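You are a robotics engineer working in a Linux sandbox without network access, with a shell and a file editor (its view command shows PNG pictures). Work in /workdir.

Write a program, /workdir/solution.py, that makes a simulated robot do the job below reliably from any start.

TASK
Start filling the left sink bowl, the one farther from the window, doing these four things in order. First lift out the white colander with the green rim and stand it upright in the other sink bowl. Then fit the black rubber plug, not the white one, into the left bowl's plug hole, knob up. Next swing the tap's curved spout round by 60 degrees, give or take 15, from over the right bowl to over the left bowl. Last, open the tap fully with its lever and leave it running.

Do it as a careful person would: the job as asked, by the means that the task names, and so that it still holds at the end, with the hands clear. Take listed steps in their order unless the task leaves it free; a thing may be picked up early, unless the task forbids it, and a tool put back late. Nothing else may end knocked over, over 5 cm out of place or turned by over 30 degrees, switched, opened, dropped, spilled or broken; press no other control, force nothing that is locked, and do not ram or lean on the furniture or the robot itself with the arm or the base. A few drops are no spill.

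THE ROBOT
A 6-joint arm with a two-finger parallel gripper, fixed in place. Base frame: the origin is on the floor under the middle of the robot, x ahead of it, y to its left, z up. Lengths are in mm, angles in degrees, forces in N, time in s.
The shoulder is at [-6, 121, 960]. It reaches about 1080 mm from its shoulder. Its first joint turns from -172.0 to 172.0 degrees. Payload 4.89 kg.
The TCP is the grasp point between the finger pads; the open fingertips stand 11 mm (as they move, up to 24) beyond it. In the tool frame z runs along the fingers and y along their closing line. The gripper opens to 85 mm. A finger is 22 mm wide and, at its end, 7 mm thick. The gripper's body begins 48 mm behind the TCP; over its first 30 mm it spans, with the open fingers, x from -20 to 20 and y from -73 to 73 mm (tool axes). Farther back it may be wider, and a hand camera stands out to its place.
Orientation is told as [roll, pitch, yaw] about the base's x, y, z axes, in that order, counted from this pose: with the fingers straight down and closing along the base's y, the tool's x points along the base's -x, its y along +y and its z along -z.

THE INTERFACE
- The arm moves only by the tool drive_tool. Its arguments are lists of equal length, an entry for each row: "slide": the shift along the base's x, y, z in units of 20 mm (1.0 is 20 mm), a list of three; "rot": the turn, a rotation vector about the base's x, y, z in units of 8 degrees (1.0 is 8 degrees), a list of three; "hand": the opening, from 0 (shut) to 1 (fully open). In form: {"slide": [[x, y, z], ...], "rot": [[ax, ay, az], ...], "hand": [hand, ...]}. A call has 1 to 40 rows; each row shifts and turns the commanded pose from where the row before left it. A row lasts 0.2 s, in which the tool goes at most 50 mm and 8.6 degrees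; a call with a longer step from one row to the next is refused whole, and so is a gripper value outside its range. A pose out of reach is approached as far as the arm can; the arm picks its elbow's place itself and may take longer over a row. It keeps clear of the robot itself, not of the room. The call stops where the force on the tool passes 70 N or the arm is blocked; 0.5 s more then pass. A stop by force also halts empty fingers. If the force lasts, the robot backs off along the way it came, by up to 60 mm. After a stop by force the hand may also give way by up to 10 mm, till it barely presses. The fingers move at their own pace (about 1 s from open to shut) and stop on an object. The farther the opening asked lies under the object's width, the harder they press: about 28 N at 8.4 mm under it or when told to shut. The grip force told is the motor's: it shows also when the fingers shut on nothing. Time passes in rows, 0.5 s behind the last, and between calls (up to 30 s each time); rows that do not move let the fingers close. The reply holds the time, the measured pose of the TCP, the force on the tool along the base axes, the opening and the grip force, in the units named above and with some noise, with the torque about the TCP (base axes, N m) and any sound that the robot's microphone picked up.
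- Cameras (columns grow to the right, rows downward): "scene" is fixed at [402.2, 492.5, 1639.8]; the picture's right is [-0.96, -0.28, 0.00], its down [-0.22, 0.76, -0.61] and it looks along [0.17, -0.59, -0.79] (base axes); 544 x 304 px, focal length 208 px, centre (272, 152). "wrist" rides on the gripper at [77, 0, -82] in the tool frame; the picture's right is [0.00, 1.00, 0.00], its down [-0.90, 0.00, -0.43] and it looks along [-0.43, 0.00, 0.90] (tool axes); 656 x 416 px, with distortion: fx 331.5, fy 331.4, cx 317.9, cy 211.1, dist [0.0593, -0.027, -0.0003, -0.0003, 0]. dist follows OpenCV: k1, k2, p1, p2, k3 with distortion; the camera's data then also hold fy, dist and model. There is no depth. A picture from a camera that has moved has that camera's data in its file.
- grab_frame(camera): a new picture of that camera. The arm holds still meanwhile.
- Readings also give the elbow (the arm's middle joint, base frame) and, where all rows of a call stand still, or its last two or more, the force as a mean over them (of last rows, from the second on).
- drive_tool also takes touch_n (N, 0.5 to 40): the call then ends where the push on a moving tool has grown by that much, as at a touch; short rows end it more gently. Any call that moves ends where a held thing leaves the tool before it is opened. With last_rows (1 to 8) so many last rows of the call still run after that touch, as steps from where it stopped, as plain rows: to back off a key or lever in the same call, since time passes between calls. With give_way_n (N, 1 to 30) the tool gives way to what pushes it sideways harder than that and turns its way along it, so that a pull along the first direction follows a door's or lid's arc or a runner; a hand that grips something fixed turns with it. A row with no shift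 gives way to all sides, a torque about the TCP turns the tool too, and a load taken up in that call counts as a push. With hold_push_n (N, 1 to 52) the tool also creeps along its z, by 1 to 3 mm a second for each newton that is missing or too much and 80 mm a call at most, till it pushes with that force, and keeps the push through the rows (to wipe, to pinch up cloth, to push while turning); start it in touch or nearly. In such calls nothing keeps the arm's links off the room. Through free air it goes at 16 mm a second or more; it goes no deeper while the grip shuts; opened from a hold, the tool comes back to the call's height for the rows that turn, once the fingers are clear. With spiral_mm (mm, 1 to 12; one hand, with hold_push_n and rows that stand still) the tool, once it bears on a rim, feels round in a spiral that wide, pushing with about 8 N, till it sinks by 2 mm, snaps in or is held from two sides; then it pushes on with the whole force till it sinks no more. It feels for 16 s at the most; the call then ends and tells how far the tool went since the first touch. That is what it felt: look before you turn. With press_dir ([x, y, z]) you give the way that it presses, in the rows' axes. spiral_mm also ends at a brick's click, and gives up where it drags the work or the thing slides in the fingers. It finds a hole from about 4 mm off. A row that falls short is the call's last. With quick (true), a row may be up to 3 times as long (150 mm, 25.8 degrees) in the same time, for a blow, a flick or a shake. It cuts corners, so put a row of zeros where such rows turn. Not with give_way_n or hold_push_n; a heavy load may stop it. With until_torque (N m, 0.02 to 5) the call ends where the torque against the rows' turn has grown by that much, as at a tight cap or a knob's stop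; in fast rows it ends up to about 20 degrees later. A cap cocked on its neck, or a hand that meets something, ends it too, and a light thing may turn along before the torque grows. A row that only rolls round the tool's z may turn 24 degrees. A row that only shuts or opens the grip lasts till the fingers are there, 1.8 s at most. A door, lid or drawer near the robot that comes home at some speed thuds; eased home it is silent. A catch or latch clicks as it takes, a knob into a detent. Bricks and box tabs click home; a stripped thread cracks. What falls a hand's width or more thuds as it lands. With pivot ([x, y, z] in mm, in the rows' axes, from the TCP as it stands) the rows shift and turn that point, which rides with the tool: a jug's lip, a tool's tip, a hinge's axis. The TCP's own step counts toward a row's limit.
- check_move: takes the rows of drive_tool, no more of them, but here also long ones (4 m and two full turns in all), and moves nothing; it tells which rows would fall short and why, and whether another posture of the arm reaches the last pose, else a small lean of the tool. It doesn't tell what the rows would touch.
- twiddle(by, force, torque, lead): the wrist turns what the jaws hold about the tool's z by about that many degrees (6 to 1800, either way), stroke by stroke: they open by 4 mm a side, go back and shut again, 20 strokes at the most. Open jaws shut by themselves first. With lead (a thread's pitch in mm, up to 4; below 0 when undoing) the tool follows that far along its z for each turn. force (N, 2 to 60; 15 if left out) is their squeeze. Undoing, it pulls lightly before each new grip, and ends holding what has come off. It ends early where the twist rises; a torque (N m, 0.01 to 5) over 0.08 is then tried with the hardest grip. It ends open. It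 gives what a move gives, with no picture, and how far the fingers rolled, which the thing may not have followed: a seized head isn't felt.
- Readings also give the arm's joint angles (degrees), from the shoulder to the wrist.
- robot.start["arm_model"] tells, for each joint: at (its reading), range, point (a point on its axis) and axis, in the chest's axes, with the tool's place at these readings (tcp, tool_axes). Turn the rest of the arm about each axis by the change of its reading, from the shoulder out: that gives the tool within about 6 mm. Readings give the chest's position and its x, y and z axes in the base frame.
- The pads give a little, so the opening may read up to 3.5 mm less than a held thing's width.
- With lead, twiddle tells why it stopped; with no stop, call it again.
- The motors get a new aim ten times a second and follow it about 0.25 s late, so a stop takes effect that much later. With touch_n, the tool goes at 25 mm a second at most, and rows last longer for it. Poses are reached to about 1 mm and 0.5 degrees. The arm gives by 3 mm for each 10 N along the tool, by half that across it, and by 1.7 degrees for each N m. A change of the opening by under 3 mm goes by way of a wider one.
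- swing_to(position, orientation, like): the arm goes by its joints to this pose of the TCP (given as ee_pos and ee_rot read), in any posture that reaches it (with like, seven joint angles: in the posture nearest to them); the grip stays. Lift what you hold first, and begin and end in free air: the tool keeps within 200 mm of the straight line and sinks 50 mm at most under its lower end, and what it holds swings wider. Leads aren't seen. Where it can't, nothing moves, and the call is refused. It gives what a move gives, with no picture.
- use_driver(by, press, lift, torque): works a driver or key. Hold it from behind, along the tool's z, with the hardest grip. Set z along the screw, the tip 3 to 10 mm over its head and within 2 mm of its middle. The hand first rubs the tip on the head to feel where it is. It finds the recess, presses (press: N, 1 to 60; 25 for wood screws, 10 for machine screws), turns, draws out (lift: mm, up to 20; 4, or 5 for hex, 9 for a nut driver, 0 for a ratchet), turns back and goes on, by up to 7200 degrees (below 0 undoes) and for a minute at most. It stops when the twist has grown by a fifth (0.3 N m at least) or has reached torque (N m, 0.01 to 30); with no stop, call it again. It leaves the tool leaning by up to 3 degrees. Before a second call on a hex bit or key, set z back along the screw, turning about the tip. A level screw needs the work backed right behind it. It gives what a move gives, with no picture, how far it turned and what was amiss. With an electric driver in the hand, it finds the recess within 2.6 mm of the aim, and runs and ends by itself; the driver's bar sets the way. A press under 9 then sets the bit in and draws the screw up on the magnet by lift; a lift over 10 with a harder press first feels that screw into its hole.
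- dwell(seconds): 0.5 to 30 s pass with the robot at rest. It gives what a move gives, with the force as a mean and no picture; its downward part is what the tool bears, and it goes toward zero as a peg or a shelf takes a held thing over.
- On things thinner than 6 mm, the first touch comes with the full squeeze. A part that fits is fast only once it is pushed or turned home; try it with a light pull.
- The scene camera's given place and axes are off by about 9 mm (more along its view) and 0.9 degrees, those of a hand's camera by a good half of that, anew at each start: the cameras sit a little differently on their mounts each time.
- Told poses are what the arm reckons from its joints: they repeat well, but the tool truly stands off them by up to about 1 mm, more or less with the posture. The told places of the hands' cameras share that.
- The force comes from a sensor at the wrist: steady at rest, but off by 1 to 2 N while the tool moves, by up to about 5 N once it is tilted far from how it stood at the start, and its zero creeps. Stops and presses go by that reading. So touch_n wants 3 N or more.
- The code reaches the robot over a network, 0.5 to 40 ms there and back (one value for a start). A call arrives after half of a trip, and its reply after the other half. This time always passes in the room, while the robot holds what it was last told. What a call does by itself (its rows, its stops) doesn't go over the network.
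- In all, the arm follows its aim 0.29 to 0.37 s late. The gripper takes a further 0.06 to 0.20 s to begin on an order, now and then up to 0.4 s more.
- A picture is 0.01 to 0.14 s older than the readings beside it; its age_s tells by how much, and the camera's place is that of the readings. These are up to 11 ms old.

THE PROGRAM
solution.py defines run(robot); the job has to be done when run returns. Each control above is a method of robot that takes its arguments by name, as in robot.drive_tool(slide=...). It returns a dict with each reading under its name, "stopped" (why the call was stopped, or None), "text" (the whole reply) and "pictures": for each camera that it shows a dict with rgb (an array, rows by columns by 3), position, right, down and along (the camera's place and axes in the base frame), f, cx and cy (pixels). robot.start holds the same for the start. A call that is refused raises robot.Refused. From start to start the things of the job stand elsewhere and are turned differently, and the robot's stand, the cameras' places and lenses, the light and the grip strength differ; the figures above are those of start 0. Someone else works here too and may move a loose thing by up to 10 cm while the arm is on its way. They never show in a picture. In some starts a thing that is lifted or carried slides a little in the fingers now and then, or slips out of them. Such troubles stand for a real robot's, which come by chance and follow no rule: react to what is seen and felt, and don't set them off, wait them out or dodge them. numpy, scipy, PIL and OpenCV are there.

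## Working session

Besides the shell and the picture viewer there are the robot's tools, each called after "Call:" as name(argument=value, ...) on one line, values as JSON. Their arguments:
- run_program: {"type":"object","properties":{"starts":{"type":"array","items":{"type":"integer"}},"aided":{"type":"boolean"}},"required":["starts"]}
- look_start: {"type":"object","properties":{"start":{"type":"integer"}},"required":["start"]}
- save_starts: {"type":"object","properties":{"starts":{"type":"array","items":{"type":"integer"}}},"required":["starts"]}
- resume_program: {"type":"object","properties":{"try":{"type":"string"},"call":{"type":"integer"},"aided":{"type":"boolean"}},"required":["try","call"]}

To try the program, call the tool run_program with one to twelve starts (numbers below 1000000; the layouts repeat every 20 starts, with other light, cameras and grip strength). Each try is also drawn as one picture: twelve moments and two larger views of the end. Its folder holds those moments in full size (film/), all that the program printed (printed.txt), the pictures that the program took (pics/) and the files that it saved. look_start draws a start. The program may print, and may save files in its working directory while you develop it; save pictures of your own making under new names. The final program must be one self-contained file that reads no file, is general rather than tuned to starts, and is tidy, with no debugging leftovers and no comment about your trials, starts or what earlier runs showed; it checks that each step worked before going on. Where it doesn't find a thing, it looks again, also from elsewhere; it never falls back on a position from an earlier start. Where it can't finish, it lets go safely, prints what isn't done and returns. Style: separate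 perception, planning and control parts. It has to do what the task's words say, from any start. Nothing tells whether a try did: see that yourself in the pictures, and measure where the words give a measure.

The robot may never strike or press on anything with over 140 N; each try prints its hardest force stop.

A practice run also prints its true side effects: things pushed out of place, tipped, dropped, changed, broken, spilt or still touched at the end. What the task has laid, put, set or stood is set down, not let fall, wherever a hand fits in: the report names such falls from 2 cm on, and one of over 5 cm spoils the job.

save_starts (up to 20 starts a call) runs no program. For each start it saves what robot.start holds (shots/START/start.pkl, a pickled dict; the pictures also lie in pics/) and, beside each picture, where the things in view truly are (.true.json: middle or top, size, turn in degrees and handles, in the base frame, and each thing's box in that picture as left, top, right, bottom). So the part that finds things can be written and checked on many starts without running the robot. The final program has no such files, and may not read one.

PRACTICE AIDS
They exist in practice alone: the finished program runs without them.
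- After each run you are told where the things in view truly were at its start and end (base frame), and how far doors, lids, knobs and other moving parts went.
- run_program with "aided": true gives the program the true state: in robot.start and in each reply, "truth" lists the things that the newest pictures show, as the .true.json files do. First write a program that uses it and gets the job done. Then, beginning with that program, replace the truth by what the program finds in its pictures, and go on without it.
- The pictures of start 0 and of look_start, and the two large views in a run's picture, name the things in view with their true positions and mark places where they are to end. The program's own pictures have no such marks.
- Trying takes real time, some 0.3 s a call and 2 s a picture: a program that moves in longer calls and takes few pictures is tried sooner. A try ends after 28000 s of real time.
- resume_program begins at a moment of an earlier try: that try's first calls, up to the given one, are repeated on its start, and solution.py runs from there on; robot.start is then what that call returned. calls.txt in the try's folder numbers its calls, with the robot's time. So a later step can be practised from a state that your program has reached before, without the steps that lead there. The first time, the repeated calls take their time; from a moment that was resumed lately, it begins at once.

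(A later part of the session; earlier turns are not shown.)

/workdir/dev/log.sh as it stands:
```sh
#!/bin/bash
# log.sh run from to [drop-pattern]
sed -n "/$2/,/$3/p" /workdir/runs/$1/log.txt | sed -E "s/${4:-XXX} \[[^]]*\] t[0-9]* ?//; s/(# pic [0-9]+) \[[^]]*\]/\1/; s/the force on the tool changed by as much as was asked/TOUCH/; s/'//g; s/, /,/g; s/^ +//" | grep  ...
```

Call:
run_program(starts=[1,3], aided=true)

```text
start 1: the program ran to its end; ended at 160 s after 101 calls; force stops 0; side effects: none; picture: runs/011_start1/film.png
truly, at the start (base frame, mm): colander middle [264.0, 901.0, 797.0], turned -45.0 degrees; right sink bowl top [482.0, 701.0, 755.0], turned -45.0 degrees; sink plug middle [-17.0, 769.0, 913.0], turned -136.0 degrees; left plug hole top [285.0, 940.0, 749.0], turned -45.0 degrees; tap spout middle [495.0, 861.0, 1091.0], turned to 62.0 degrees (shut 0.0, open 62.0); tap lever middle [504.0, 907.0, 994.0], turned to -0.0 degrees (shut 0.0, open 28.0)
truly, at the end (base frame, mm): colander middle [474.0, 695.0, 797.0], turned -50.0 degrees; right sink bowl top [482.0, 701.0, 755.0], turned -45.0 degrees; sink plug middle [286.0, 942.0, 763.0], turned -151.0 degrees; left plug hole top [285.0, 940.0, 749.0], turned -45.0 degrees; tap spout middle [433.0, 908.0, 1091.0], turned to 3.0 degrees (shut 0.0, open 62.0); tap lever middle [499.0, 908.0, 1000.0], turned to 28.0 degrees (shut 0.0, open 28.0); sink plug middle [223.0, 435.0, 913.0], turned -45.0 degrees; white plate middle [689.0, 637.0, 999.0], turned -38.0 degrees
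truly, parts that move: tap spout turns from 0 (shut) to 62 (open) degrees: 62 at the start, 3 to 62 on the way, 3 at the end; tap lever turns from 0 (shut) to 28 (open) degrees: -0 at the start, -0 to 28 on the way, 28 at the end
Done: open the tap

start 3: the program ran to its end; ended at 165 s after 101 calls; force stops 0; side effects: none; picture: runs/011_start3/film.png
truly, at the start (base frame, mm): colander middle [769.0, -197.0, 797.0], turned 127.0 degrees; right sink bowl top [524.0, -447.0, 755.0], turned -135.0 degrees; sink plug middle [515.0, -20.0, 913.0], turned 94.0 degrees; left plug hole top [763.0, -250.0, 749.0], turned -135.0 degrees; tap spout middle [684.0, -459.0, 1091.0], turned to 62.0 degrees (shut 0.0, open 62.0); tap lever middle [730.0, -469.0, 994.0], turned to -0.0 degrees (shut 0.0, open 28.0); sink plug middle [264.0, -245.0, 913.0], turned -135.0 degrees; white plate middle [460.0, -654.0, 999.0], turned -128.0 degrees; white plate middle [381.0, -733.0, 999.0], turned -130.0 degrees; dish rack middle [343.0, -685.0, 936.0], turned -135.0 degrees
truly, at the end (base frame, mm): colander middle [514.0, -435.0, 797.0], turned 121.0 degrees; right sink bowl top [524.0, -447.0, 755.0], turned -135.0 degrees; sink plug middle [764.0, -249.0, 763.0], turned 85.0 degrees; left plug hole top [763.0, -250.0, 749.0], turned -135.0 degrees; tap spout middle [731.0, -398.0, 1091.0], turned to 2.9 degrees (shut 0.0, open 62.0); tap lever middle [731.0, -464.0, 1000.0], turned to 28.0 degrees (shut 0.0, open 28.0); sink plug middle [264.0, -245.0, 913.0], turned -135.0 degrees; white plate middle [460.0, -654.0, 999.0], turned -128.0 degrees
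truly, parts that move: tap spout turns from 0 (shut) to 62 (open) degrees: 62 at the start, 2.9 to 62 on the way, 2.9 at the end; tap lever turns from 0 (shut) to 28 (open) degrees: -0 at the start, -0 to 28 on the way, 28 at the end; disinfectant pump slides from 0 (shut) to 9 (open) mm: -0 at the start, -0 to -0 on the way, -0 at the end
Done: open the tap
```

Call:
run_program(starts=[10,11,12,13,14,15,16,17,18,19], aided=true)

```text
start 10: the program ran to its end; ended at 168 s after 101 calls; force stops 0; side effects: none; picture: runs/012_start10/film.png
truly, at the start (base frame, mm): colander middle [833.0, 391.0, 797.0], turned -17.0 degrees; right sink bowl top [837.0, 54.0, 755.0], turned -90.0 degrees; sink plug middle [438.0, 317.0, 913.0], turned -179.0 degrees; left plug hole top [867.0, 363.0, 749.0], turned -90.0 degrees; tap spout middle [959.0, 158.0, 1091.0], turned to 62.0 degrees (shut 0.0, open 62.0); tap lever middle [998.0, 185.0, 994.0], turned to -0.0 degrees (shut 0.0, open 28.0)
truly, at the end (base frame, mm): colander middle [824.0, 58.0, 797.0], turned -18.0 degrees; right sink bowl top [837.0, 54.0, 755.0], turned -90.0 degrees; sink plug middle [868.0, 362.0, 763.0], turned 166.0 degrees; left plug hole top [867.0, 363.0, 749.0], turned -90.0 degrees; tap spout middle [948.0, 235.0, 1091.0], turned to 3.1 degrees (shut 0.0, open 62.0); tap lever middle [995.0, 189.0, 1000.0], turned to 28.0 degrees (shut 0.0, open 28.0); sink plug middle [510.0, 2.0, 913.0], turned -90.0 degrees; white plate middle [938.0, -138.0, 999.0], turned -83.0 degrees
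truly, parts that move: tap spout turns from 0 (shut) to 62 (open) degrees: 62 at the start, 3.1 to 62 on the way, 3.1 at the end; tap lever turns from 0 (shut) to 28 (open) degrees: -0 at the start, -0 to 28 on the way, 28 at the end; disinfectant pump slides from 0 (shut) to 9 (open) mm: -0 at the start, -0 to -0 on the way, -0 at the end
Done: open the tap

start 11: the program ran to its end; ended at 213 s after 126 calls; force stops 0; side effects: none; picture: runs/012_start11/film.png
truly, at the start (base frame, mm): colander middle [724.0, -300.0, 797.0], turned -135.0 degrees; right sink bowl top [524.0, -518.0, 755.0], turned -135.0 degrees; sink plug middle [426.0, -75.0, 913.0], turned -133.0 degrees; left plug hole top [763.0, -321.0, 749.0], turned -135.0 degrees; tap spout middle [684.0, -530.0, 1091.0], turned to 62.0 degrees (shut 0.0, open 62.0); tap lever middle [730.0, -539.0, 994.0], turned to -0.0 degrees (shut 0.0, open 28.0)
truly, at the end (base frame, mm): colander middle [521.0, -506.0, 797.0], turned -139.0 degrees; right sink bowl top [524.0, -518.0, 755.0], turned -135.0 degrees; sink plug middle [764.0, -319.0, 762.0], turned -134.0 degrees; left plug hole top [763.0, -321.0, 749.0], turned -135.0 degrees; tap spout middle [730.0, -469.0, 1091.0], turned to 3.8 degrees (shut 0.0, open 62.0); tap lever middle [731.0, -535.0, 1000.0], turned to 28.0 degrees (shut 0.0, open 28.0); sink plug middle [316.0, -264.0, 913.0], turned -135.0 degrees
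truly, parts that move: tap spout turns from 0 (shut) to 62 (open) degrees: 62 at the start, 3.8 to 62.2 on the way, 3.8 at the end; tap lever turns from 0 (shut) to 28 (open) degrees: -0 at the start, -0 to 28 on the way, 28 at the end; disinfectant pump slides from 0 (shut) to 9 (open) mm: -0 at the start, -0 to -0 on the way, -0 at the end
Setback: the plug is no longer where it was
Setback: the plug is no longer where it was
Done: open the tap

start 12: the program ran to its end; ended at 164 s after 101 calls; force stops 0; side effects: none; picture: runs/012_start12/film.png
truly, at the start (base frame, mm): colander middle [761.0, 522.0, 797.0], turned -108.0 degrees; right sink bowl top [737.0, 254.0, 755.0], turned -90.0 degrees; sink plug middle [353.0, 687.0, 913.0], turned -29.0 degrees; left plug hole top [767.0, 563.0, 749.0], turned -90.0 degrees; tap spout middle [859.0, 359.0, 1091.0], turned to 62.0 degrees (shut 0.0, open 62.0); tap lever middle [898.0, 385.0, 994.0], turned to -0.0 degrees (shut 0.0, open 28.0)
truly, at the end (base frame, mm): colander middle [723.0, 256.0, 797.0], turned -91.0 degrees; right sink bowl top [737.0, 254.0, 755.0], turned -90.0 degrees; sink plug middle [768.0, 563.0, 762.0], turned -54.0 degrees; left plug hole top [767.0, 563.0, 749.0], turned -90.0 degrees; tap spout middle [848.0, 435.0, 1091.0], turned to 3.3 degrees (shut 0.0, open 62.0); tap lever middle [895.0, 389.0, 1000.0], turned to 28.0 degrees (shut 0.0, open 28.0); sink plug middle [410.0, 350.0, 913.0], turned -90.0 degrees; white plate middle [838.0, 63.0, 999.0], turned -83.0 degrees
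truly, parts that move: tap spout turns from 0 (shut) to 62 (open) degrees: 62 at the start, 3.3 to 62 on the way, 3.3 at the end; tap lever turns from 0 (shut) to 28 (open) degrees: -0 at the start, -0 to 28 on the way, 28 at the end
Done: open the tap

start 13: the program ran to its end; ended at 167 s after 101 calls; force stops 0; side effects: none; picture: runs/012_start13/film.png
truly, at the start (base frame, mm): colander middle [827.0, -203.0, 797.0], turned -85.0 degrees; right sink bowl top [630.0, -412.0, 755.0], turned -135.0 degrees; sink plug middle [606.0, 12.0, 913.0], turned 97.0 degrees; left plug hole top [869.0, -214.0, 749.0], turned -135.0 degrees; tap spout middle [790.0, -424.0, 1091.0], turned to 62.0 degrees (shut 0.0, open 62.0); tap lever middle [836.0, -433.0, 994.0], turned to -0.0 degrees (shut 0.0, open 28.0)
truly, at the end (base frame, mm): colander middle [622.0, -399.0, 797.0], turned -74.0 degrees; right sink bowl top [630.0, -412.0, 755.0], turned -135.0 degrees; sink plug middle [871.0, -215.0, 762.0], turned 86.0 degrees; left plug hole top [869.0, -214.0, 749.0], turned -135.0 degrees; tap spout middle [837.0, -363.0, 1091.0], turned to 3.2 degrees (shut 0.0, open 62.0); tap lever middle [837.0, -429.0, 1000.0], turned to 28.0 degrees (shut 0.0, open 28.0); sink plug middle [329.0, -251.0, 913.0], turned -135.0 degrees; white plate middle [566.0, -619.0, 999.0], turned -128.0 degrees
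truly, parts that move: tap spout turns from 0 (shut) to 62 (open) degrees: 62 at the start, 3.2 to 62 on the way, 3.2 at the end; tap lever turns from 0 (shut) to 28 (open) degrees: -0 at the start, -0 to 28 on the way, 28 at the end; disinfectant pump slides from 0 (shut) to 9 (open) mm: -0 at the start, -0 to -0 on the way, -0 at the end
Done: open the tap

start 14: the program ran to its end; ended at 186 s after 108 calls; force stops 0; side effects: none; picture: runs/012_start14/film.png
truly, at the start (base frame, mm): colander middle [795.0, -239.0, 797.0], turned -123.0 degrees; right sink bowl top [559.0, -482.0, 755.0], turned -135.0 degrees; sink plug middle [566.0, 54.0, 913.0], turned -39.0 degrees; tap spout middle [719.0, -495.0, 1091.0], turned to 62.0 degrees (shut 0.0, open 62.0); tap lever middle [765.0, -504.0, 994.0], turned to -0.0 degrees (shut 0.0, open 28.0)
truly, at the end (base frame, mm): colander middle [552.0, -474.0, 797.0], turned 25.0 degrees; right sink bowl top [559.0, -482.0, 755.0], turned -135.0 degrees; sink plug middle [800.0, -286.0, 762.0], turned -63.0 degrees; left plug hole top [799.0, -285.0, 749.0], turned -135.0 degrees; tap spout middle [766.0, -433.0, 1091.0], turned to 2.9 degrees (shut 0.0, open 62.0); tap lever middle [767.0, -499.0, 1000.0], turned to 28.0 degrees (shut 0.0, open 28.0); sink plug middle [378.0, -202.0, 913.0], turned -135.0 degrees; white plate middle [495.0, -689.0, 999.0], turned -128.0 degrees
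truly, parts that move: tap spout turns from 0 (shut) to 62 (open) degrees: 62 at the start, 2.9 to 62 on the way, 2.9 at the end; tap lever turns from 0 (shut) to 28 (open) degrees: -0 at the start, -0 to 28 on the way, 28 at the end; disinfectant pump slides from 0 (shut) to 9 (open) mm: -0 at the start, -0 to -0 on the way, -0 at the end
Setback: the colander is no longer where it was
Done: open the tap

start 15: the program ran to its end; ended at 123 s after 85 calls; force stops 0; side effects: none; picture: runs/012_start15/film.png
truly, at the start (base frame, mm): colander middle [385.0, -731.0, 797.0], turned 39.0 degrees; right sink bowl top [54.0, -737.0, 755.0], turned 180.0 degrees; sink plug middle [344.0, -383.0, 913.0], turned -116.0 degrees; left plug hole top [363.0, -767.0, 749.0], turned 180.0 degrees; tap spout middle [158.0, -859.0, 1091.0], turned to 62.0 degrees (shut 0.0, open 62.0); tap lever middle [184.0, -898.0, 994.0], turned to -0.0 degrees (shut 0.0, open 28.0)
truly, at the end (base frame, mm): colander middle [56.0, -725.0, 797.0], turned 36.0 degrees; right sink bowl top [54.0, -737.0, 755.0], turned 180.0 degrees; sink plug middle [363.0, -768.0, 763.0], turned -132.0 degrees; left plug hole top [363.0, -767.0, 749.0], turned 180.0 degrees; tap spout middle [158.0, -859.0, 1091.0], turned to 62.0 degrees (shut 0.0, open 62.0); tap lever middle [184.0, -898.0, 994.0], turned to -0.0 degrees (shut 0.0, open 28.0); white plate middle [-138.0, -838.0, 999.0], turned -173.0 degrees; knitted scrubber middle [192.0, -1018.0, 1006.0]; white plate middle [-250.0, -837.0, 999.0], turned -175.0 degrees; sink plug middle [-70.0, -410.0, 913.0], turned 180.0 degrees; scouring pad middle [239.0, -1017.0, 995.0]; dish rack middle [-242.0, -777.0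, 936.0], turned 180.0 degrees; knitted scrubber middle [213.0, -1025.0, 964.0]; rack tray middle [-242.0, -778.0, 903.0], turned 180.0 degrees
truly, parts that move: tap spout turns from 0 (shut) to 62 (open) degrees: 62 at the start, 62 to 62 on the way, 62 at the end; tap lever turns from 0 (shut) to 28 (open) degrees: -0 at the start, -0 to -0 on the way, -0 at the end
Setback: a move ended early: out of reach
Setback: a move ended early: out of reach
Setback: a move ended early: out of reach
Stopped: a move ended early: out of reach. Not done: swing the spout over the left bowl; open the tap.

start 16: the program ran to its end; ended at 185 s after 108 calls; force stops 0; side effects: none; picture: runs/012_start16/film.png
truly, at the start (base frame, mm): colander middle [844.0, -281.0, 797.0], turned 35.0 degrees; right sink bowl top [559.0, -483.0, 755.0], turned -135.0 degrees; sink plug middle [556.0, -25.0, 913.0], turned -87.0 degrees; left plug hole top [799.0, -285.0, 749.0], turned -135.0 degrees; tap spout middle [719.0, -495.0, 1091.0], turned to 62.0 degrees (shut 0.0, open 62.0); tap lever middle [765.0, -504.0, 994.0], turned to -0.0 degrees (shut 0.0, open 28.0); sink plug middle [262.0, -318.0, 913.0], turned -135.0 degrees
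truly, at the end (base frame, mm): colander middle [553.0, -473.0, 797.0], turned 53.0 degrees; right sink bowl top [559.0, -483.0, 755.0], turned -135.0 degrees; sink plug middle [799.0, -286.0, 762.0], turned -101.0 degrees; left plug hole top [799.0, -285.0, 749.0], turned -135.0 degrees; tap spout middle [766.0, -433.0, 1091.0], turned to 3.0 degrees (shut 0.0, open 62.0); tap lever middle [767.0, -500.0, 1000.0], turned to 28.0 degrees (shut 0.0, open 28.0); sink plug middle [262.0, -318.0, 913.0], turned -135.0 degrees; white plate middle [495.0, -690.0, 999.0], turned -128.0 degrees
truly, parts that move: tap spout turns from 0 (shut) to 62 (open) degrees: 62 at the start, 3 to 62 on the way, 3 at the end; tap lever turns from 0 (shut) to 28 (open) degrees: -0 at the start, -0 to 28 on the way, 28 at the end; disinfectant pump slides from 0 (shut) to 9 (open) mm: -0 at the start, -0 to -0 on the way, -0 at the end
Setback: the colander is no longer where it was
Done: open the tap

start 17: the program ran to its end; ended at 167 s after 101 calls; force stops 0; side effects: none; picture: runs/012_start17/film.png
truly, at the start (base frame, mm): colander middle [800.0, 495.0, 797.0], turned -178.0 degrees; right sink bowl top [737.0, 154.0, 755.0], turned -90.0 degrees; sink plug middle [383.0, 565.0, 913.0], turned 74.0 degrees; left plug hole top [767.0, 463.0, 749.0], turned -90.0 degrees; tap spout middle [859.0, 259.0, 1091.0], turned to 62.0 degrees (shut 0.0, open 62.0); tap lever middle [898.0, 285.0, 994.0], turned to -0.0 degrees (shut 0.0, open 28.0)
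truly, at the end (base frame, mm): colander middle [722.0, 155.0, 797.0], turned 177.0 degrees; right sink bowl top [737.0, 154.0, 755.0], turned -90.0 degrees; sink plug middle [767.0, 463.0, 762.0], turned 49.0 degrees; left plug hole top [767.0, 463.0, 749.0], turned -90.0 degrees; tap spout middle [848.0, 334.0, 1091.0], turned to 3.6 degrees (shut 0.0, open 62.0); tap lever middle [895.0, 289.0, 1000.0], turned to 28.0 degrees (shut 0.0, open 28.0); sink plug middle [410.0, 267.0, 913.0], turned -90.0 degrees; white plate middle [838.0, -37.0, 999.0], turned -83.0 degrees
truly, parts that move: tap spout turns from 0 (shut) to 62 (open) degrees: 62 at the start, 3.6 to 62 on the way, 3.6 at the end; tap lever turns from 0 (shut) to 28 (open) degrees: -0 at the start, -0 to 28 on the way, 28 at the end
Done: open the tap

start 18: the program ran to its end; ended at 121 s after 85 calls; force stops 0; side effects: none; picture: runs/012_start18/film.png
truly, at the start (base frame, mm): colander middle [350.0, -724.0, 797.0], turned -180.0 degrees; right sink bowl top [54.0, -737.0, 755.0], turned 180.0 degrees; sink plug middle [331.0, -382.0, 913.0], turned -121.0 degrees; left plug hole top [363.0, -767.0, 749.0], turned 180.0 degrees; tap spout middle [159.0, -859.0, 1091.0], turned to 62.0 degrees (shut 0.0, open 62.0); tap lever middle [185.0, -898.0, 994.0], turned to -0.0 degrees (shut 0.0, open 28.0); sink plug middle [-36.0, -410.0, 913.0], turned 180.0 degrees
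truly, at the end (base frame, mm): colander middle [57.0, -724.0, 797.0], turned -178.0 degrees; right sink bowl top [54.0, -737.0, 755.0], turned 180.0 degrees; sink plug middle [364.0, -767.0, 762.0], turned -137.0 degrees; left plug hole top [363.0, -767.0, 749.0], turned 180.0 degrees; tap spout middle [159.0, -859.0, 1091.0], turned to 62.0 degrees (shut 0.0, open 62.0); tap lever middle [185.0, -898.0, 994.0], turned to -0.0 degrees (shut 0.0, open 28.0); white plate middle [-137.0, -838.0, 999.0], turned -173.0 degrees; knitted scrubber middle [192.0, -1018.0, 1006.0]; sink plug middle [-36.0, -410.0, 913.0], turned 180.0 degrees; white plate middle [-249.0, -838.0, 999.0], turned -175.0 degrees; scouring pad middle [240.0, -1017.0, 995.0]; dish rack middle [-242.0, -777.0, 936.0], turned 180.0 degrees; knitted scrubber middle [213.0, -1025.0, 964.0]; rack tray middle [-242.0, -778.0, 903.0], turned 180.0 degrees; white plate middle [-305.0, -837.0, 999.0], turned -176.0 degrees
truly, parts that move: tap spout turns from 0 (shut) to 62 (open) degrees: 62 at the start, 62 to 62 on the way, 62 at the end; tap lever turns from 0 (shut) to 28 (open) degrees: -0 at the start, -0 to -0 on the way, -0 at the end
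Setback: a move ended early: out of reach
Setback: a move ended early: out of reach
Setback: a move ended early: out of reach
Stopped: a move ended early: out of reach. Not done: swing the spout over the left bowl; open the tap.

start 19: the program ran to its end; ended at 180 s after 113 calls; force stops 0; side effects: none; picture: runs/012_start19/film.png
truly, at the start (base frame, mm): colander middle [675.0, 323.0, 797.0], turned -17.0 degrees; right sink bowl top [687.0, 54.0, 755.0], turned -90.0 degrees; sink plug middle [313.0, 602.0, 913.0], turned -60.0 degrees; left plug hole top [717.0, 363.0, 749.0], turned -90.0 degrees; tap spout middle [809.0, 158.0, 1091.0], turned to 62.0 degrees (shut 0.0, open 62.0); tap lever middle [848.0, 185.0, 994.0], turned to -0.0 degrees (shut 0.0, open 28.0); sink plug middle [360.0, 238.0, 913.0], turned -90.0 degrees
truly, at the end (base frame, mm): colander middle [674.0, 60.0, 797.0], turned 19.0 degrees; right sink bowl top [687.0, 54.0, 755.0], turned -90.0 degrees; sink plug middle [716.0, 363.0, 762.0], turned -94.0 degrees; left plug hole top [717.0, 363.0, 749.0], turned -90.0 degrees; tap spout middle [798.0, 235.0, 1091.0], turned to 2.7 degrees (shut 0.0, open 62.0); tap lever middle [845.0, 189.0, 1000.0], turned to 28.0 degrees (shut 0.0, open 28.0); sink plug middle [360.0, 238.0, 913.0], turned -90.0 degrees; white plate middle [788.0, -138.0, 999.0], turned -83.0 degrees
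truly, parts that move: tap spout turns from 0 (shut) to 62 (open) degrees: 62 at the start, 2.7 to 62 on the way, 2.7 at the end; tap lever turns from 0 (shut) to 28 (open) degrees: -0 at the start, -0 to 28 on the way, 28 at the end; store cupboard drawer slides from 0 (shut) to 595 (open) mm: 0 at the start, 0 to 0 on the way, 0 at the end
Setback: the plug is no longer where it was
Done: open the tap
```

```bash
cd /workdir && grep 'out of reach,' runs/012_start1{5,8}/log.txt | cut -c1-400 | head -2; dev/log.sh 012_start11 'Done: stand' 'Done: fit' nder | grep -v 'spot plug.*758' | cut -c1-130 | sed -n '18,62p'
```

```text
runs/012_start15/log.txt:    > t118 n10  [-244.8, -129.4, 1176.5] F [0.4, -2.2, 1.4] w 66.5 el 104.9 nder [-197, -151, 797] t0 plug [-154, 156, 763] t1 out of reach, approached as far as the arm can: row 4 (row 4: the arm would meet the robot's body; short by 4.0 mm and 1.0 degrees)
runs/012_start15/log.txt:    > t118 n10 {'touch_n': 20.0} [-244.8, -129.5, 1176.1] F [0.0, -2.2, 1.3] w 66.5 el 105.0 nder [-197, -151, 797] t0 plug [-154, 156, 763] t1 out of reach, approached as far as the arm can: row 1 (row 1: the arm would meet the robot's body; short by 4.0 mm and 0.0 degrees)
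# pic 22 plug [-567,92,913] t0
plug [-568.2   90.6  905.2] 0.6 0.99 [120]
> t81 n5  [-570.5,88.3,962.0] F [-0.7,-0.1,0.2] w 41.9 el 137.1 plug [-567,92,913] t0 
> t82 n2  [-570.6,88.2,961.2] F [-0.6,0.6,-0.2] w 41.9 el 137.2 plug [-567,92,913] t0 
# pic 23 plug [-567,92,913] t0
plug [-568.2   90.4  904.6] 0.3 0.77 [90]
knob [-567.5   90.3  924. ] 0.18
Setback: the plug is no longer where it was
> t85 n11 {touch_n: 20.0} [-577.0,83.1,1010.7] F [-1.2,-0.3,-0.1] w 41.9 el 132.1 plug [-567,92,913] t0 
> t87 n5  [-555.9,98.7,1076.9] F [-0.8,0.1,-0.5] w 41.9 el 114.3 plug [-567,92,913] t0 
# pic 24 plug [-567,92,913] t0
spot plug [-568.    92.8  903. ] 0.99
> t89 n9  [-538.3,86.8,1012.9] F [-0.4,0.1,0.2] w 41.9 el 121.1 plug [-567,92,913] t0 
# pic 25 plug [-567,92,913] t0
> t92 n12  [-551.8,118.1,1013.0] F [-0.6,0.3,0.3] w 41.9 el 120.8 plug [-567,92,913] t0 
# pic 26 plug [-567,92,913] t0
spot plug [-567.1   93.6  903. ] 0.99
plug [-567.7   91.2  906.5] 2.2 0.97 [101,112]
> t95 n7  [-569.5,90.1,1005.8] F [-0.7,0.1,-0.1] w 41.9 el 131.7 plug [-567,92,913] t0 
# pic 27 plug [-567,92,913] t0
plug [-568.2   90.7  905.1] 0.5 0.98 [120]
> t96 n5  [-569.9,89.8,961.4] F [-0.4,0.4,0.7] w 41.9 el 137.0 plug [-567,92,913] t0 
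> t98 n2  [-570.1,89.5,960.3] F [-0.9,0.6,0.4] w 41.9 el 137.2 plug [-567,92,913] t0 
# pic 28 plug [-567,92,913] t0
plug [-568.2   90.5  904.6] 0.3 0.76 [91]
knob [-567.3   90.6  924. ] 0.17
Setback: the plug is no longer where it was
> t100 n10 {touch_n: 20.0} [-577.4,84.5,1009.5] F [-0.5,0.7,0.3] w 41.9 el 132.2 plug [-567,92,913] t0 
> t102 n5  [-556.1,99.4,1075.8] F [-0.8,0.1,-0.3] w 41.9 el 114.4 plug [-567,92,913] t0 
# pic 29 plug [-567,92,913] t0
spot plug [-567.8   92.9  903. ] 0.99
> t105 n9  [-540.2,87.2,1013.0] F [-0.2,0.3,0.4] w 41.9 el 121.5 plug [-567,92,913] t0 
# pic 30 plug [-567,92,913] t0
> t108 n12  [-553.3,118.1,1012.6] F [-0.5,-0.1,0.4] w 41.9 el 121.1 plug [-567,92,913] t0 
# pic 31 plug [-567,92,913] t0
spot plug [-567.1   93.2  903. ] 0.99
plug [-567.7   91.   907.2] 0.8 0.97 [101,113]
> t110 n7  [-571.1,89.7,1010.0] F [-0.4,-0.3,0.7] w 41.9 el 131.6 plug [-567,92,913] t0 
# pic 32 plug [-567,92,913] t0
plug [-569.1   90.3  907.5] 0.8 0.98 [120]
> t112 n5  [-572.5,89.2,965.5] F [-0.7,-0.1,0.6] w 41.9 el 137.1 plug [-567,92,913] t0 
> t113 n2  [-571.6,89.6,965.2] F [-0.6,-0.1,0.5] w 41.9 el 137.0 plug [-567,92,913] t0 
# pic 33 plug [-567,92,913] t0
plug [-569.1   90.3  907.5] 0.8 0.94 [94]
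> t115 n9 {touch_n: 6.0} [-572.0,89.3,939.5] F [-0.3,0.6,0.5] w 41.9 el 139.9 plug [-567,92,913] t0 
```

```bash
cd /workdir; wc -l src/*; cat src/1_model.py src/2a_camera.py src/3_planning.py
```

```text
  157 src/1_model.py
   99 src/2a_camera.py
  141 src/2b_sink.py
  270 src/2c_things.py
  219 src/3_planning.py
  437 src/4_control.py
 1323 total
"""Start filling the left sink bowl: move the colander, fit the plug, swing the spout, open the tap.

Lengths are in mm, angles in degrees, forces in N. Once the sink has been found, all work is done
in the sink frame: origin on the floor under the spout's axis, x toward the wall, y to the left.
"""
from dataclasses import dataclass
from itertools import product

import cv2
import numpy as np
from scipy.ndimage import gaussian_filter1d, map_coordinates
from scipy.optimize import least_squares, minimize
from scipy.spatial.transform import Rotation

# ======================================================================================
# Geometry, and the shapes of the things
# ======================================================================================

UP = np.array([0.0, 0.0, 1.0])
FINGERS_DOWN = np.diag([-1.0, 1.0, -1.0])

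COUNTER_Z, COUNTER_FRONT, WALL_X = 900.0, -613.0, 135.0
SINK_FRONT, SINK_LEFT = -448.0, 331.0
BOWL_FLOOR_Z, BOWL_CORNER = 755.0, 78.0
DRAIN = np.array([-154.0, 157.0, 749.0])

RIM_RADIUS, RIM_HEIGHT, FOOT_RADIUS, WALL_SLOPE = 78.6, 82.0, 45.0, 12.0
PLUG_RADIUS, PLUG_EDGE_HEIGHT, KNOB_HEIGHT, KNOB_WIDTH = 33.5, 3.0, 21.5, 20.5
KNOB_GLINT = (KNOB_HEIGHT + 2.5 - PLUG_EDGE_HEIGHT) * UP

SPOUT_RADIUS, SPOUT_SWING = 12.0, 59.0
SPOUT_CURVE = np.array([(4, 1026), (17, 1067), (32, 1097), (53, 1122), (81, 1136), (106, 1139),
                        (126, 1133), (145, 1122), (161, 1109), (170, 1094), (173, 1078),
                        (174, 1062)], float)
LEVER_PIVOT = np.array([-23.6, -7.0, 989.0])
LEVER_AXIS = np.array([-0.953, -0.115, -0.280])
LEVER_WIRES = np.array([[(-32.9, -24.0, 996.8), (-18.5, -93.9, 977.7)],
                        [(-16.3, -23.5, 1001.7), (-2.4, -92.2, 981.1)]])
LEVER_TRAVEL = 28.0


def unit(vectors):
    return vectors / np.maximum(np.linalg.norm(vectors, axis=-1, keepdims=True), 1e-9)


def turn(axis, angle):
    """Rotation matrix about an axis."""
    return Rotation.from_rotvec(unit(np.asarray(axis, float)) * angle, degrees=True).as_matrix()


def level(azimuth):
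    """Horizontal unit vector(s) toward an azimuth."""
    a = np.radians(azimuth)
    return np.stack([np.cos(a), np.sin(a), np.zeros_like(a)], -1)


def azimuth_of(vector):
    return np.degrees(np.arctan2(vector[..., 1], vector[..., 0]))


def tool_axes(heading, tilt=0.0, roll=0.0):
    """Fingers pointing down, raised by `tilt` toward `heading` and rolled about themselves."""
    return turn(UP, heading) @ turn([0, -1, 0], tilt) @ turn(UP, roll) @ FINGERS_DOWN


class Pose:
    """A rigid placement: a position and a matrix whose columns are the axes."""

    def __init__(self, position=(0, 0, 0), axes=np.eye(3)):
        self.position, self.axes = np.array(position, float), np.array(axes, float)

    def __matmul__(self, other):
        return Pose(self.apply(other.position), self.axes @ other.axes)

    def apply(self, points):
        return np.asarray(points) @ self.axes.T + self.position

    def inverse(self):
        return Pose(-self.position @ self.axes, self.axes.T)

    def shifted(self, offset):
        return Pose(self.position + offset, self.axes)

    def at_height(self, z):
        return Pose([*self.position[:2], z], self.axes)

    def backed(self, distance):
        """This pose drawn back along its own z."""
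        return self.shifted(-distance * self.axes[:, 2])

    @property
    def tilt(self):
        """Angle of its z from the vertical."""
        return np.degrees(np.arccos(np.clip(self.axes[2, 2], -1, 1)))

    def levelled(self):
        """This pose turned the shortest way till its z points up."""
        return Pose(self.position, turn(np.cross(self.axes[:, 2], UP), self.tilt) @ self.axes)

    def step_to(self, other):
        """Shift and rotation vector that lead to another pose."""
        return (other.position - self.position,
                Rotation.from_matrix(other.axes @ self.axes.T).as_rotvec(degrees=True))

    def line_to(self, other, stride, turn_stride=8.0):
        """Evenly spaced poses on the straight way to another one, which is the last."""
        shift, spin = self.step_to(other)
        angle = np.linalg.norm(spin)
        count = int(np.ceil(max(np.linalg.norm(shift) / stride, angle / turn_stride, 1)))
        return [Pose(self.position + shift * k / count, turn(spin, angle * k / count) @ self.axes)
                for k in range(1, count + 1)]


@dataclass
class Bowl:
    """A sink bowl's mouth: a rectangle with round corners."""
    centre: tuple
    half: tuple

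    def inset(self, points):
        """How far points lie inside the mouth, seen from above."""
        q = np.abs(np.asarray(points)[..., :2] - self.centre) - self.half + BOWL_CORNER
        return BOWL_CORNER - np.linalg.norm(np.maximum(q, 0), axis=-1) - np.minimum(q.max(-1), 0)

    def outline(self):
        """Points round the mouth and their outward normals."""
        straight = np.append(np.subtract(self.half, BOWL_CORNER), 0)
        points, normals = [], []
        for side in range(0, 360, 90):
            start, end = (np.sign(level(side + d)) * straight for d in (-45.0, 45.0))
            along = np.linspace(start, end, int(np.linalg.norm(end - start) / 12))
            spokes = level(side + np.r_[np.zeros(len(along)), np.arange(9.0, 90, 9)])
            points.append(np.vstack([along, [end] * 9]) + BOWL_CORNER * spokes)
            normals.append(spokes)
        return np.vstack(points) + [*self.centre, COUNTER_Z], np.vstack(normals)


LEFT_BOWL = Bowl((-190.5, 157.0), (197.0, 142.0))
RIGHT_BOWL = Bowl((-191.5, -150.0), (198.0, 131.0))


def ground_height(points):
    """Height of what lies under points: the counter, a bowl's floor or the room's."""
    in_bowl = np.maximum(LEFT_BOWL.inset(points), RIGHT_BOWL.inset(points)) > 0
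    return np.where(in_bowl, BOWL_FLOOR_Z, COUNTER_Z * (points[..., 0] > COUNTER_FRONT))


def spout_line(azimuth):
    """Middle line of the spout when it points toward an azimuth, ending at the nozzle."""
    return np.outer(SPOUT_CURVE[:, 0], level(azimuth)) + np.outer(SPOUT_CURVE[:, 1], UP)


def on_lever(points, angle):
    """Where points of the shut lever are once it is lifted by an angle."""
    return (points - LEVER_PIVOT) @ turn(LEVER_AXIS, angle).T + LEVER_PIVOT


# ======================================================================================
# Perception
# ======================================================================================

class View:
    """A picture with its camera, placed in a given frame and corrected for its mounting error.

    `opening` is the gap between the fingers for a picture from the hand, and None otherwise.
    """

    def __init__(self, picture, opening, frame=Pose(), mount=Pose()):
        self.picture, self.opening = picture, opening
        self.rgb = np.asarray(picture["rgb"], np.float32)
        self.shade = np.log(self.rgb.mean(-1) + 10)
        self.focal = np.array([picture["f"], picture.get("fy", picture["f"])], float)
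        self.middle = np.array([picture["cx"], picture["cy"]], float)
        self.distortion = np.array(picture.get("dist", np.zeros(5)), float)
        axes = np.column_stack([picture["right"], picture["down"], picture["along"]])
        self.told = frame.inverse() @ Pose(picture["position"], Rotation.from_matrix(axes).as_matrix())
        self.pose = self.told @ mount

    def placed(self, frame, mount):
        return View(self.picture, self.opening, frame, mount)

    def project(self, points):
        """Pixels of points; those behind the camera land far outside the picture."""
        q = self.pose.inverse().apply(points)
        x, y = (q[..., i] / np.maximum(q[..., 2], 1.0) for i in (0, 1))
        k1, k2, p1, p2, k3 = self.distortion
        r2 = np.minimum(x * x + y * y, 2.0)
        gain = 1 + r2 * (k1 + r2 * (k2 + r2 * k3))
        bent = np.stack([x * gain + 2 * p1 * x * y + p2 * (r2 + 2 * x * x),
                         y * gain + 2 * p2 * x * y + p1 * (r2 + 2 * y * y)], -1)
        ahead = (q[..., 2] > 1.0) & (x * x + y * y < 9.0)
        return np.where(ahead[..., None], bent * self.focal + self.middle, -1e4)

    def rays(self, pixels):
        flat = ((np.asarray(pixels, float) - self.middle) / self.focal).reshape(-1, 1, 2)
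        flat = cv2.undistortPoints(flat, np.eye(3), self.distortion).reshape(-1, 2)
        return unit(np.column_stack([flat, np.ones(len(flat))])) @ self.pose.axes.T

    def on_plane(self, pixels, point, normal=UP):
        """Where the rays through pixels meet a plane."""
        rays = self.rays(pixels)
        reach = (point - self.pose.position) @ normal / (rays @ normal)
        return self.pose.position + rays * reach[:, None]

    def shows(self, pixels):
        """Whether pixels lie inside the picture and clear of the fingers."""
        height, width = self.shade.shape
        inside = ((pixels > 1) & (pixels < (width - 2, height - 2))).all(-1)
        if self.opening is None:
            return inside
        x, y = np.moveaxis((pixels - self.middle) / self.focal, -1, 0)
        return inside & ((y < 0.03 + self.opening / 1200) | (np.abs(x) < (self.opening - 20) / 250))

    def top_down(self, grid, image=None):
        """An image (the log brightness if none is given) laid on a grid, and where that is seen."""
        pixels = self.project(grid.points).astype(np.float32)
        laid = cv2.remap(self.shade if image is None else image, pixels[..., 0], pixels[..., 1],
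                         cv2.INTER_LINEAR, borderMode=cv2.BORDER_REPLICATE)
        return laid, self.shows(pixels)


class Grid:
    """A level lattice of points; rows run along x and columns along y."""

    def __init__(self, low, high, z, pitch):
        self.low, self.z, self.pitch = np.array(low[:2], float), z, pitch
        x, y = np.meshgrid(*(np.arange(low[i], high[i], pitch) for i in (0, 1)), indexing="ij")
        self.points = np.stack([x, y, np.full(x.shape, z)], -1)

    def cells(self, points):
        return (points[..., :2] - self.low) / self.pitch

    def point(self, cell):
        return np.append(self.low + np.asarray(cell) * self.pitch, self.z)


def blur(image, sigma):
    return cv2.GaussianBlur(image, (0, 0), sigma)


def sample(image, cells):
    """Values of an image at fractional (row, column) places."""
    return map_coordinates(image, np.moveaxis(cells, -1, 0), order=1, mode="nearest")


def peak(scores):
    """Place, to a fraction of a cell, and value of the highest score."""
    cell = np.array(np.unravel_index(np.argmax(scores), scores.shape))
    place, top = cell.astype(float), scores[tuple(cell)]
    for axis, step in enumerate(np.eye(scores.ndim, dtype=int)):
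        if 0 < cell[axis] < scores.shape[axis] - 1:
            before, after = scores[tuple(cell - step)], scores[tuple(cell + step)]
            place[axis] += 0.5 * (after - before) / max(2 * top - before - after, 1e-9)
    return place, float(top)


# ======================================================================================
# Planning
# ======================================================================================

TRAVEL_Z = 1010.0
FINGERTIP, CAMERA_PLACE = 23.5, (77.0, 0.0, -82.0)
RIM_OPENING, KNOB_OPENING, SPOUT_OPENING = 40.0, 42.0, 66.0

COUNTER_LOOKS = [Pose((-420, 20, 1115), tool_axes(0, 12)), Pose((-510, 170, 1070), tool_axes(0, 5, 60)),
                 Pose((-550, 210, 1020), tool_axes(0, 20)), Pose((-490, 220, 1100), tool_axes(0, -6)),
                 Pose((-490, 130, 1070), tool_axes(0, 10, -75))]
SPARE_COUNTER_LOOKS = [Pose((-500, 260, 1030), tool_axes(0, 5, -70)), Pose((-520, 300, 1040), tool_axes(0, 0)),
                       Pose((-500, 340, 1030), tool_axes(0, 5, 70))]
PLUG_LOOKS = [Pose((x, y, z), tool_axes(0, tilt)) for x, y, z, tilt in (
    (-500, 200, 1110, -3), (-250, 150, 1030, 22), (-330, 150, 1030, 10), (-520, 420, 1070, 3),
    (-440, -120, 1110, 0), (-250, -140, 1030, 22), (-330, -140, 1030, 10), (-340, 350, 1110, 20))]
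SPOUT_LOOKS = [Pose((-315, 60, 1185), tool_axes(-5, 62)), Pose((-315, -80, 1185), tool_axes(12, 62))]
SPARE_SPOUT_LOOKS = [Pose((-340, 10, 1150), tool_axes(0, 68)), Pose((-300, -50, 1170), tool_axes(8, 66))]
LEVER_LOOKS = [Pose((-100, -100, 1045), tool_axes(10, 50)), Pose((-130, -110, 1110), tool_axes(15, 42))]
WATER_LOOKS = [Pose((-340, -70, 1110), tool_axes(20, 35)), Pose((-400, 40, 1100), tool_axes(0, 40))]

HAND_BALLS = np.array([(0, -53, -63, 22), (0, 53, -63, 22), (0, 0, -110, 42), (0, 0, -150, 42),
                       (0, 0, -195, 45), (0, 0, -250, 58), (-45, 0, -95, 27), (82, 0, -93, 27)], float)
KEEP_OUT = [((-350, -650, 0), (60, -290, 975)),    # dish rack
            ((-190, -650, 0), (30, -320, 1100)),   # plates in it
            ((-360, 297, 0), (-30, 650, 930)),     # things lying beside the sink
            ((-60, 300, 0), (140, 900, 1120)),     # things standing at the wall
            ((60, -70, 0), (140, 140, 1050)),      # wall basket
            ((-50, -100, 0), (25, 25, 1015))]      # tap body and lever


class Kinematics:
    """The arm's joints, from the model that the robot gives."""

    def __init__(self, start):
        model = start["arm_model"]
        chest = Pose(start["chest position"], np.transpose(start["chest axes"]))
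        real = np.linalg.norm(model["axis"], axis=1) > 0.5
        self.axes = unit(np.array(model["axis"])[real]) @ chest.axes.T
        self.points = chest.apply(np.array(model["point"])[real])
        self.angles, self.limits = np.array(model["at"])[real], np.array(model["range"])[real]
        self.tool = chest @ Pose(model["tcp"], Rotation.from_matrix(np.transpose(model["tool_axes"])).as_matrix())

    def forward(self, angles):
        """The tool's pose, and each joint's axis and a point on it."""
        turns = Rotation.from_rotvec(self.axes * (angles - self.angles)[:, None], degrees=True).as_matrix()
        link, axes, points = Pose(), [], []
        for axis, point, matrix in zip(self.axes, self.points, turns):
            axes.append(link.axes @ axis)
            points.append(link.apply(point))
            link = link @ Pose(point - matrix @ point, matrix)
        return link @ self.tool, np.array(axes), np.array(points)

    def joint_places(self, pose):
        """Where the joints are with the tool at a pose, or None if that is not within easy reach."""
        bearing = azimuth_of(pose.position - self.points[0]) - 12
        roll = (bearing - azimuth_of(-pose.axes[:, 0]) + 180) % 360 - 180
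        angles = np.array([bearing, 20, 80, 100, 90, roll])
        margin = np.array([5, 5, 16, 5, 5, 8])
        for _ in range(30):
            tool, axes, points = self.forward(angles)
            shift, spin = tool.step_to(pose)
            error = np.append(shift / 300, np.radians(spin))
            if np.abs(error).max() < 2e-3:
                return points if 25 < angles[4] < 155 else None
            jacobian = np.vstack([np.cross(axes, tool.position - points).T / 300, axes.T])
            step = np.degrees(jacobian.T @ np.linalg.solve(jacobian @ jacobian.T + 1e-3 * np.eye(6), error))
            angles = np.clip(angles + step * min(1, 25 / np.abs(step).max()),
                             self.limits[:, 0] + margin, self.limits[:, 1] - margin)
        return None


def room_distance(points, spout):
    """About how far points are from the counter, the bowls, the tap and what stands round them."""
    x, z = points[:, 0], points[:, 2]
    above = z - COUNTER_Z - 5
    inset = np.maximum(LEFT_BOWL.inset(points), RIGHT_BOWL.inset(points)) - 6 + 0.14 * np.minimum(above, 0)
    beside = np.maximum(inset, COUNTER_FRONT - x)
    distances = [np.where(beside > 0, np.hypot(beside, np.maximum(above, 0)), np.maximum(above, beside)),
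                 z - BOWL_FLOOR_Z, WALL_X - x]
    for low, high in KEEP_OUT:
        distances.append(np.linalg.norm(points - np.clip(points, low, high), axis=1))
    distances.append(np.linalg.norm(points[:, None] - spout_line(spout), axis=-1).min(1) - SPOUT_RADIUS - 3)
    return np.min(distances, axis=0)


class Planner:
    """Chooses tool poses that the arm reaches and that keep it off the room."""

    def __init__(self, kinematics, frame):
        self.kinematics, self.frame = kinematics, frame
        self.spout = None
        self.base = frame.inverse().apply(kinematics.points[0])

    def bearing(self, point):
        return azimuth_of(point - self.base)

    def clearance(self, pose, opening=RIM_OPENING):
        """Least gap between the room and the arm behind its fingertips; negative if out of reach."""
        knuckles = [(0, side * (opening / 2 + out), z, size)
                    for side in (-1, 1) for out, z, size in ((5, -10, 11), (14, -35, 16))]
        balls = np.vstack([HAND_BALLS, knuckles])
        gap = np.min(room_distance(pose.apply(balls[:, :3]), self.spout) - balls[:, 3])
        if gap < 0:
            return gap
        joints = self.kinematics.joint_places(self.frame @ pose)
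        if joints is None:
            return -100.0
        elbow, *wrist = self.frame.inverse().apply(joints[2:])
        links = np.vstack([np.linspace(elbow, wrist[0], 6), wrist])
        return min(gap, np.min(room_distance(links, self.spout)) - 65)

    def over(self, pose, height=TRAVEL_Z):
        """The pose raised to a height at least, and drawn toward the robot if its reach asks for that."""
        raised = pose.at_height(max(pose.position[2], height))
        for _ in range(5):
            if self.kinematics.joint_places(self.frame @ raised) is not None:
                break
            raised = raised.shifted(-12 * level(self.bearing(raised.position)))
        return raised

    def choose(self, options, enough=18.0):
        """The pose of the best (cost, pose) option; a mm of clearance short of `enough` costs 1."""
        def way_in(pose):
            yield pose
            yield pose.backed(55)
            yield self.over(pose)

        best, best_total = None, np.inf
        for cost, pose in sorted(options, key=lambda option: option[0]):
            if cost >= best_total:
                break
            gap = enough
            for passed in way_in(pose):
                gap = min(gap, self.clearance(passed))
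                if gap < 2:
                    break
            if gap >= 2 and cost + enough - gap < best_total:
                best, best_total = pose, cost + enough - gap
        print('  chosen', round(best_total, 1))  #DEV
        return best

    def look_at(self, point, height, roll=0.0):
        """A pose with the TCP at a height from which the hand camera sees a point, or None."""
        options = []
        for tilt, off_axis, more in product((0, 10, 20, 30), (8, 14, 20), (0, -25, 25)):
            axes = tool_axes(self.bearing(point), tilt, roll + more)
            sight = axes @ turn([0, -1, 0], off_axis) @ UP
            camera = axes @ CAMERA_PLACE
            pose = Pose(point + sight * (height + camera[2] - point[2]) / sight[2] - camera, axes)
            options.append((0.2 * tilt + 0.3 * abs(off_axis - 14) + 0.8 * abs(more), pose))
        return self.choose(options, enough=30.0)

    def rim_grasp(self, rim, now):
        """A pinch on the colander's wall, one finger inside and one outside, or None."""
        options = []
        for spoke, roll, pitch in product(np.arange(0, 360, 10.0), (-90, 90), (0, -15, 15, -30, 30)):
            axes = tool_axes(spoke + 180, WALL_SLOPE, roll) @ turn([0, 1, 0], pitch)
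            grasp = rim @ Pose((RIM_RADIUS - 3) * level(spoke) - 3 * UP, axes)
            off_front = abs(azimuth_of(-rim.axes @ level(spoke)))
            options.append((0.05 * off_front + 0.2 * abs(pitch) + 0.02 * np.linalg.norm(now.step_to(grasp)[1]), grasp))
        return self.choose(options)

    def colander_stand(self, held, now):
        """The tool pose that stands the held colander upright in the right bowl, or None."""
        upright = (now @ held).levelled().axes
        options = []
        for forward, spin in product((0, -20, -40, 20), range(-180, 180, 10)):
            centre = np.array([*RIGHT_BOWL.centre, BOWL_FLOOR_Z + RIM_HEIGHT]) + (forward - 6, 0, 0)
            options.append((0.03 * abs(spin) + 0.05 * abs(forward),
                            Pose(centre, turn(UP, spin) @ upright) @ held.inverse()))
        return self.choose(options)

    def knob_grasp(self, plug, drain):
        """A pinch on the plug's knob, leaning enough that the arm reaches the hole with it, or None."""
        options = []
        for tilt in range(10, 32, 3):
            there = knob_pinch(Pose(drain + PLUG_EDGE_HEIGHT * UP), self.bearing(drain), tilt)
            if min(self.clearance(there), self.clearance(there.shifted(50 * UP))) > 4:
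                options += [(0.3 * tilt + 0.05 * abs(aside), knob_pinch(plug, self.bearing(plug.position) + aside, tilt))
                            for aside in range(-150, 151, 15)]
        return self.choose(options)

    def plug_seat(self, held, now, drain):
        """The tool pose that lays the held plug level into the hole, or None."""
        flat = (now @ held).levelled().axes
        options = []
        for spin in range(-180, 180, 5):
            pose = Pose(drain + PLUG_EDGE_HEIGHT * UP, turn(UP, spin) @ flat) @ held.inverse()
            aside = (azimuth_of(-pose.axes[:, 0]) - self.bearing(drain) + 180) % 360 - 180
            options.append((0.05 * abs(aside) + 0.02 * abs(spin), pose))
        return self.choose(options)


def knob_pinch(plug, heading, tilt):
    """Tool pose with the knob between the fingertips and their lower corners just off the disc."""
    axes = plug.axes @ plug.levelled().axes.T @ tool_axes(heading, tilt)
    past_knob = (KNOB_HEIGHT - 11 - 11 * np.sin(np.radians(tilt))) / np.cos(np.radians(tilt))
    return Pose(plug.apply((KNOB_HEIGHT - PLUG_EDGE_HEIGHT) * UP), axes).backed(FINGERTIP - past_knob)


def colander_hang(pose, held):
    """How far the held colander reaches below the TCP."""
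    body = np.vstack([RIM_RADIUS * SPOKES, (FOOT_RADIUS + 10) * SPOKES - RIM_HEIGHT * UP])
    return pose.position[2] - (pose @ held).apply(body)[:, 2].min()


def spout_grasp(azimuth):
    """Tool pose round the spout's outer bend, pointing in toward the tap."""
    return Pose(163 * level(azimuth) + 1107 * UP, tool_axes(azimuth - 180, 55)).backed(4)


def under_lever(angle, gap=0.0):
    """Tool pose with the shut fingers' upper side under the lever's end."""
    axes = tool_axes(7, 52)
    wire = on_lever(LEVER_WIRES[0, 0] + 0.83 * (LEVER_WIRES[0, 1] - LEVER_WIRES[0, 0]), angle)
    return Pose(wire + axes @ (15 + gap, 0, -10), axes)
```

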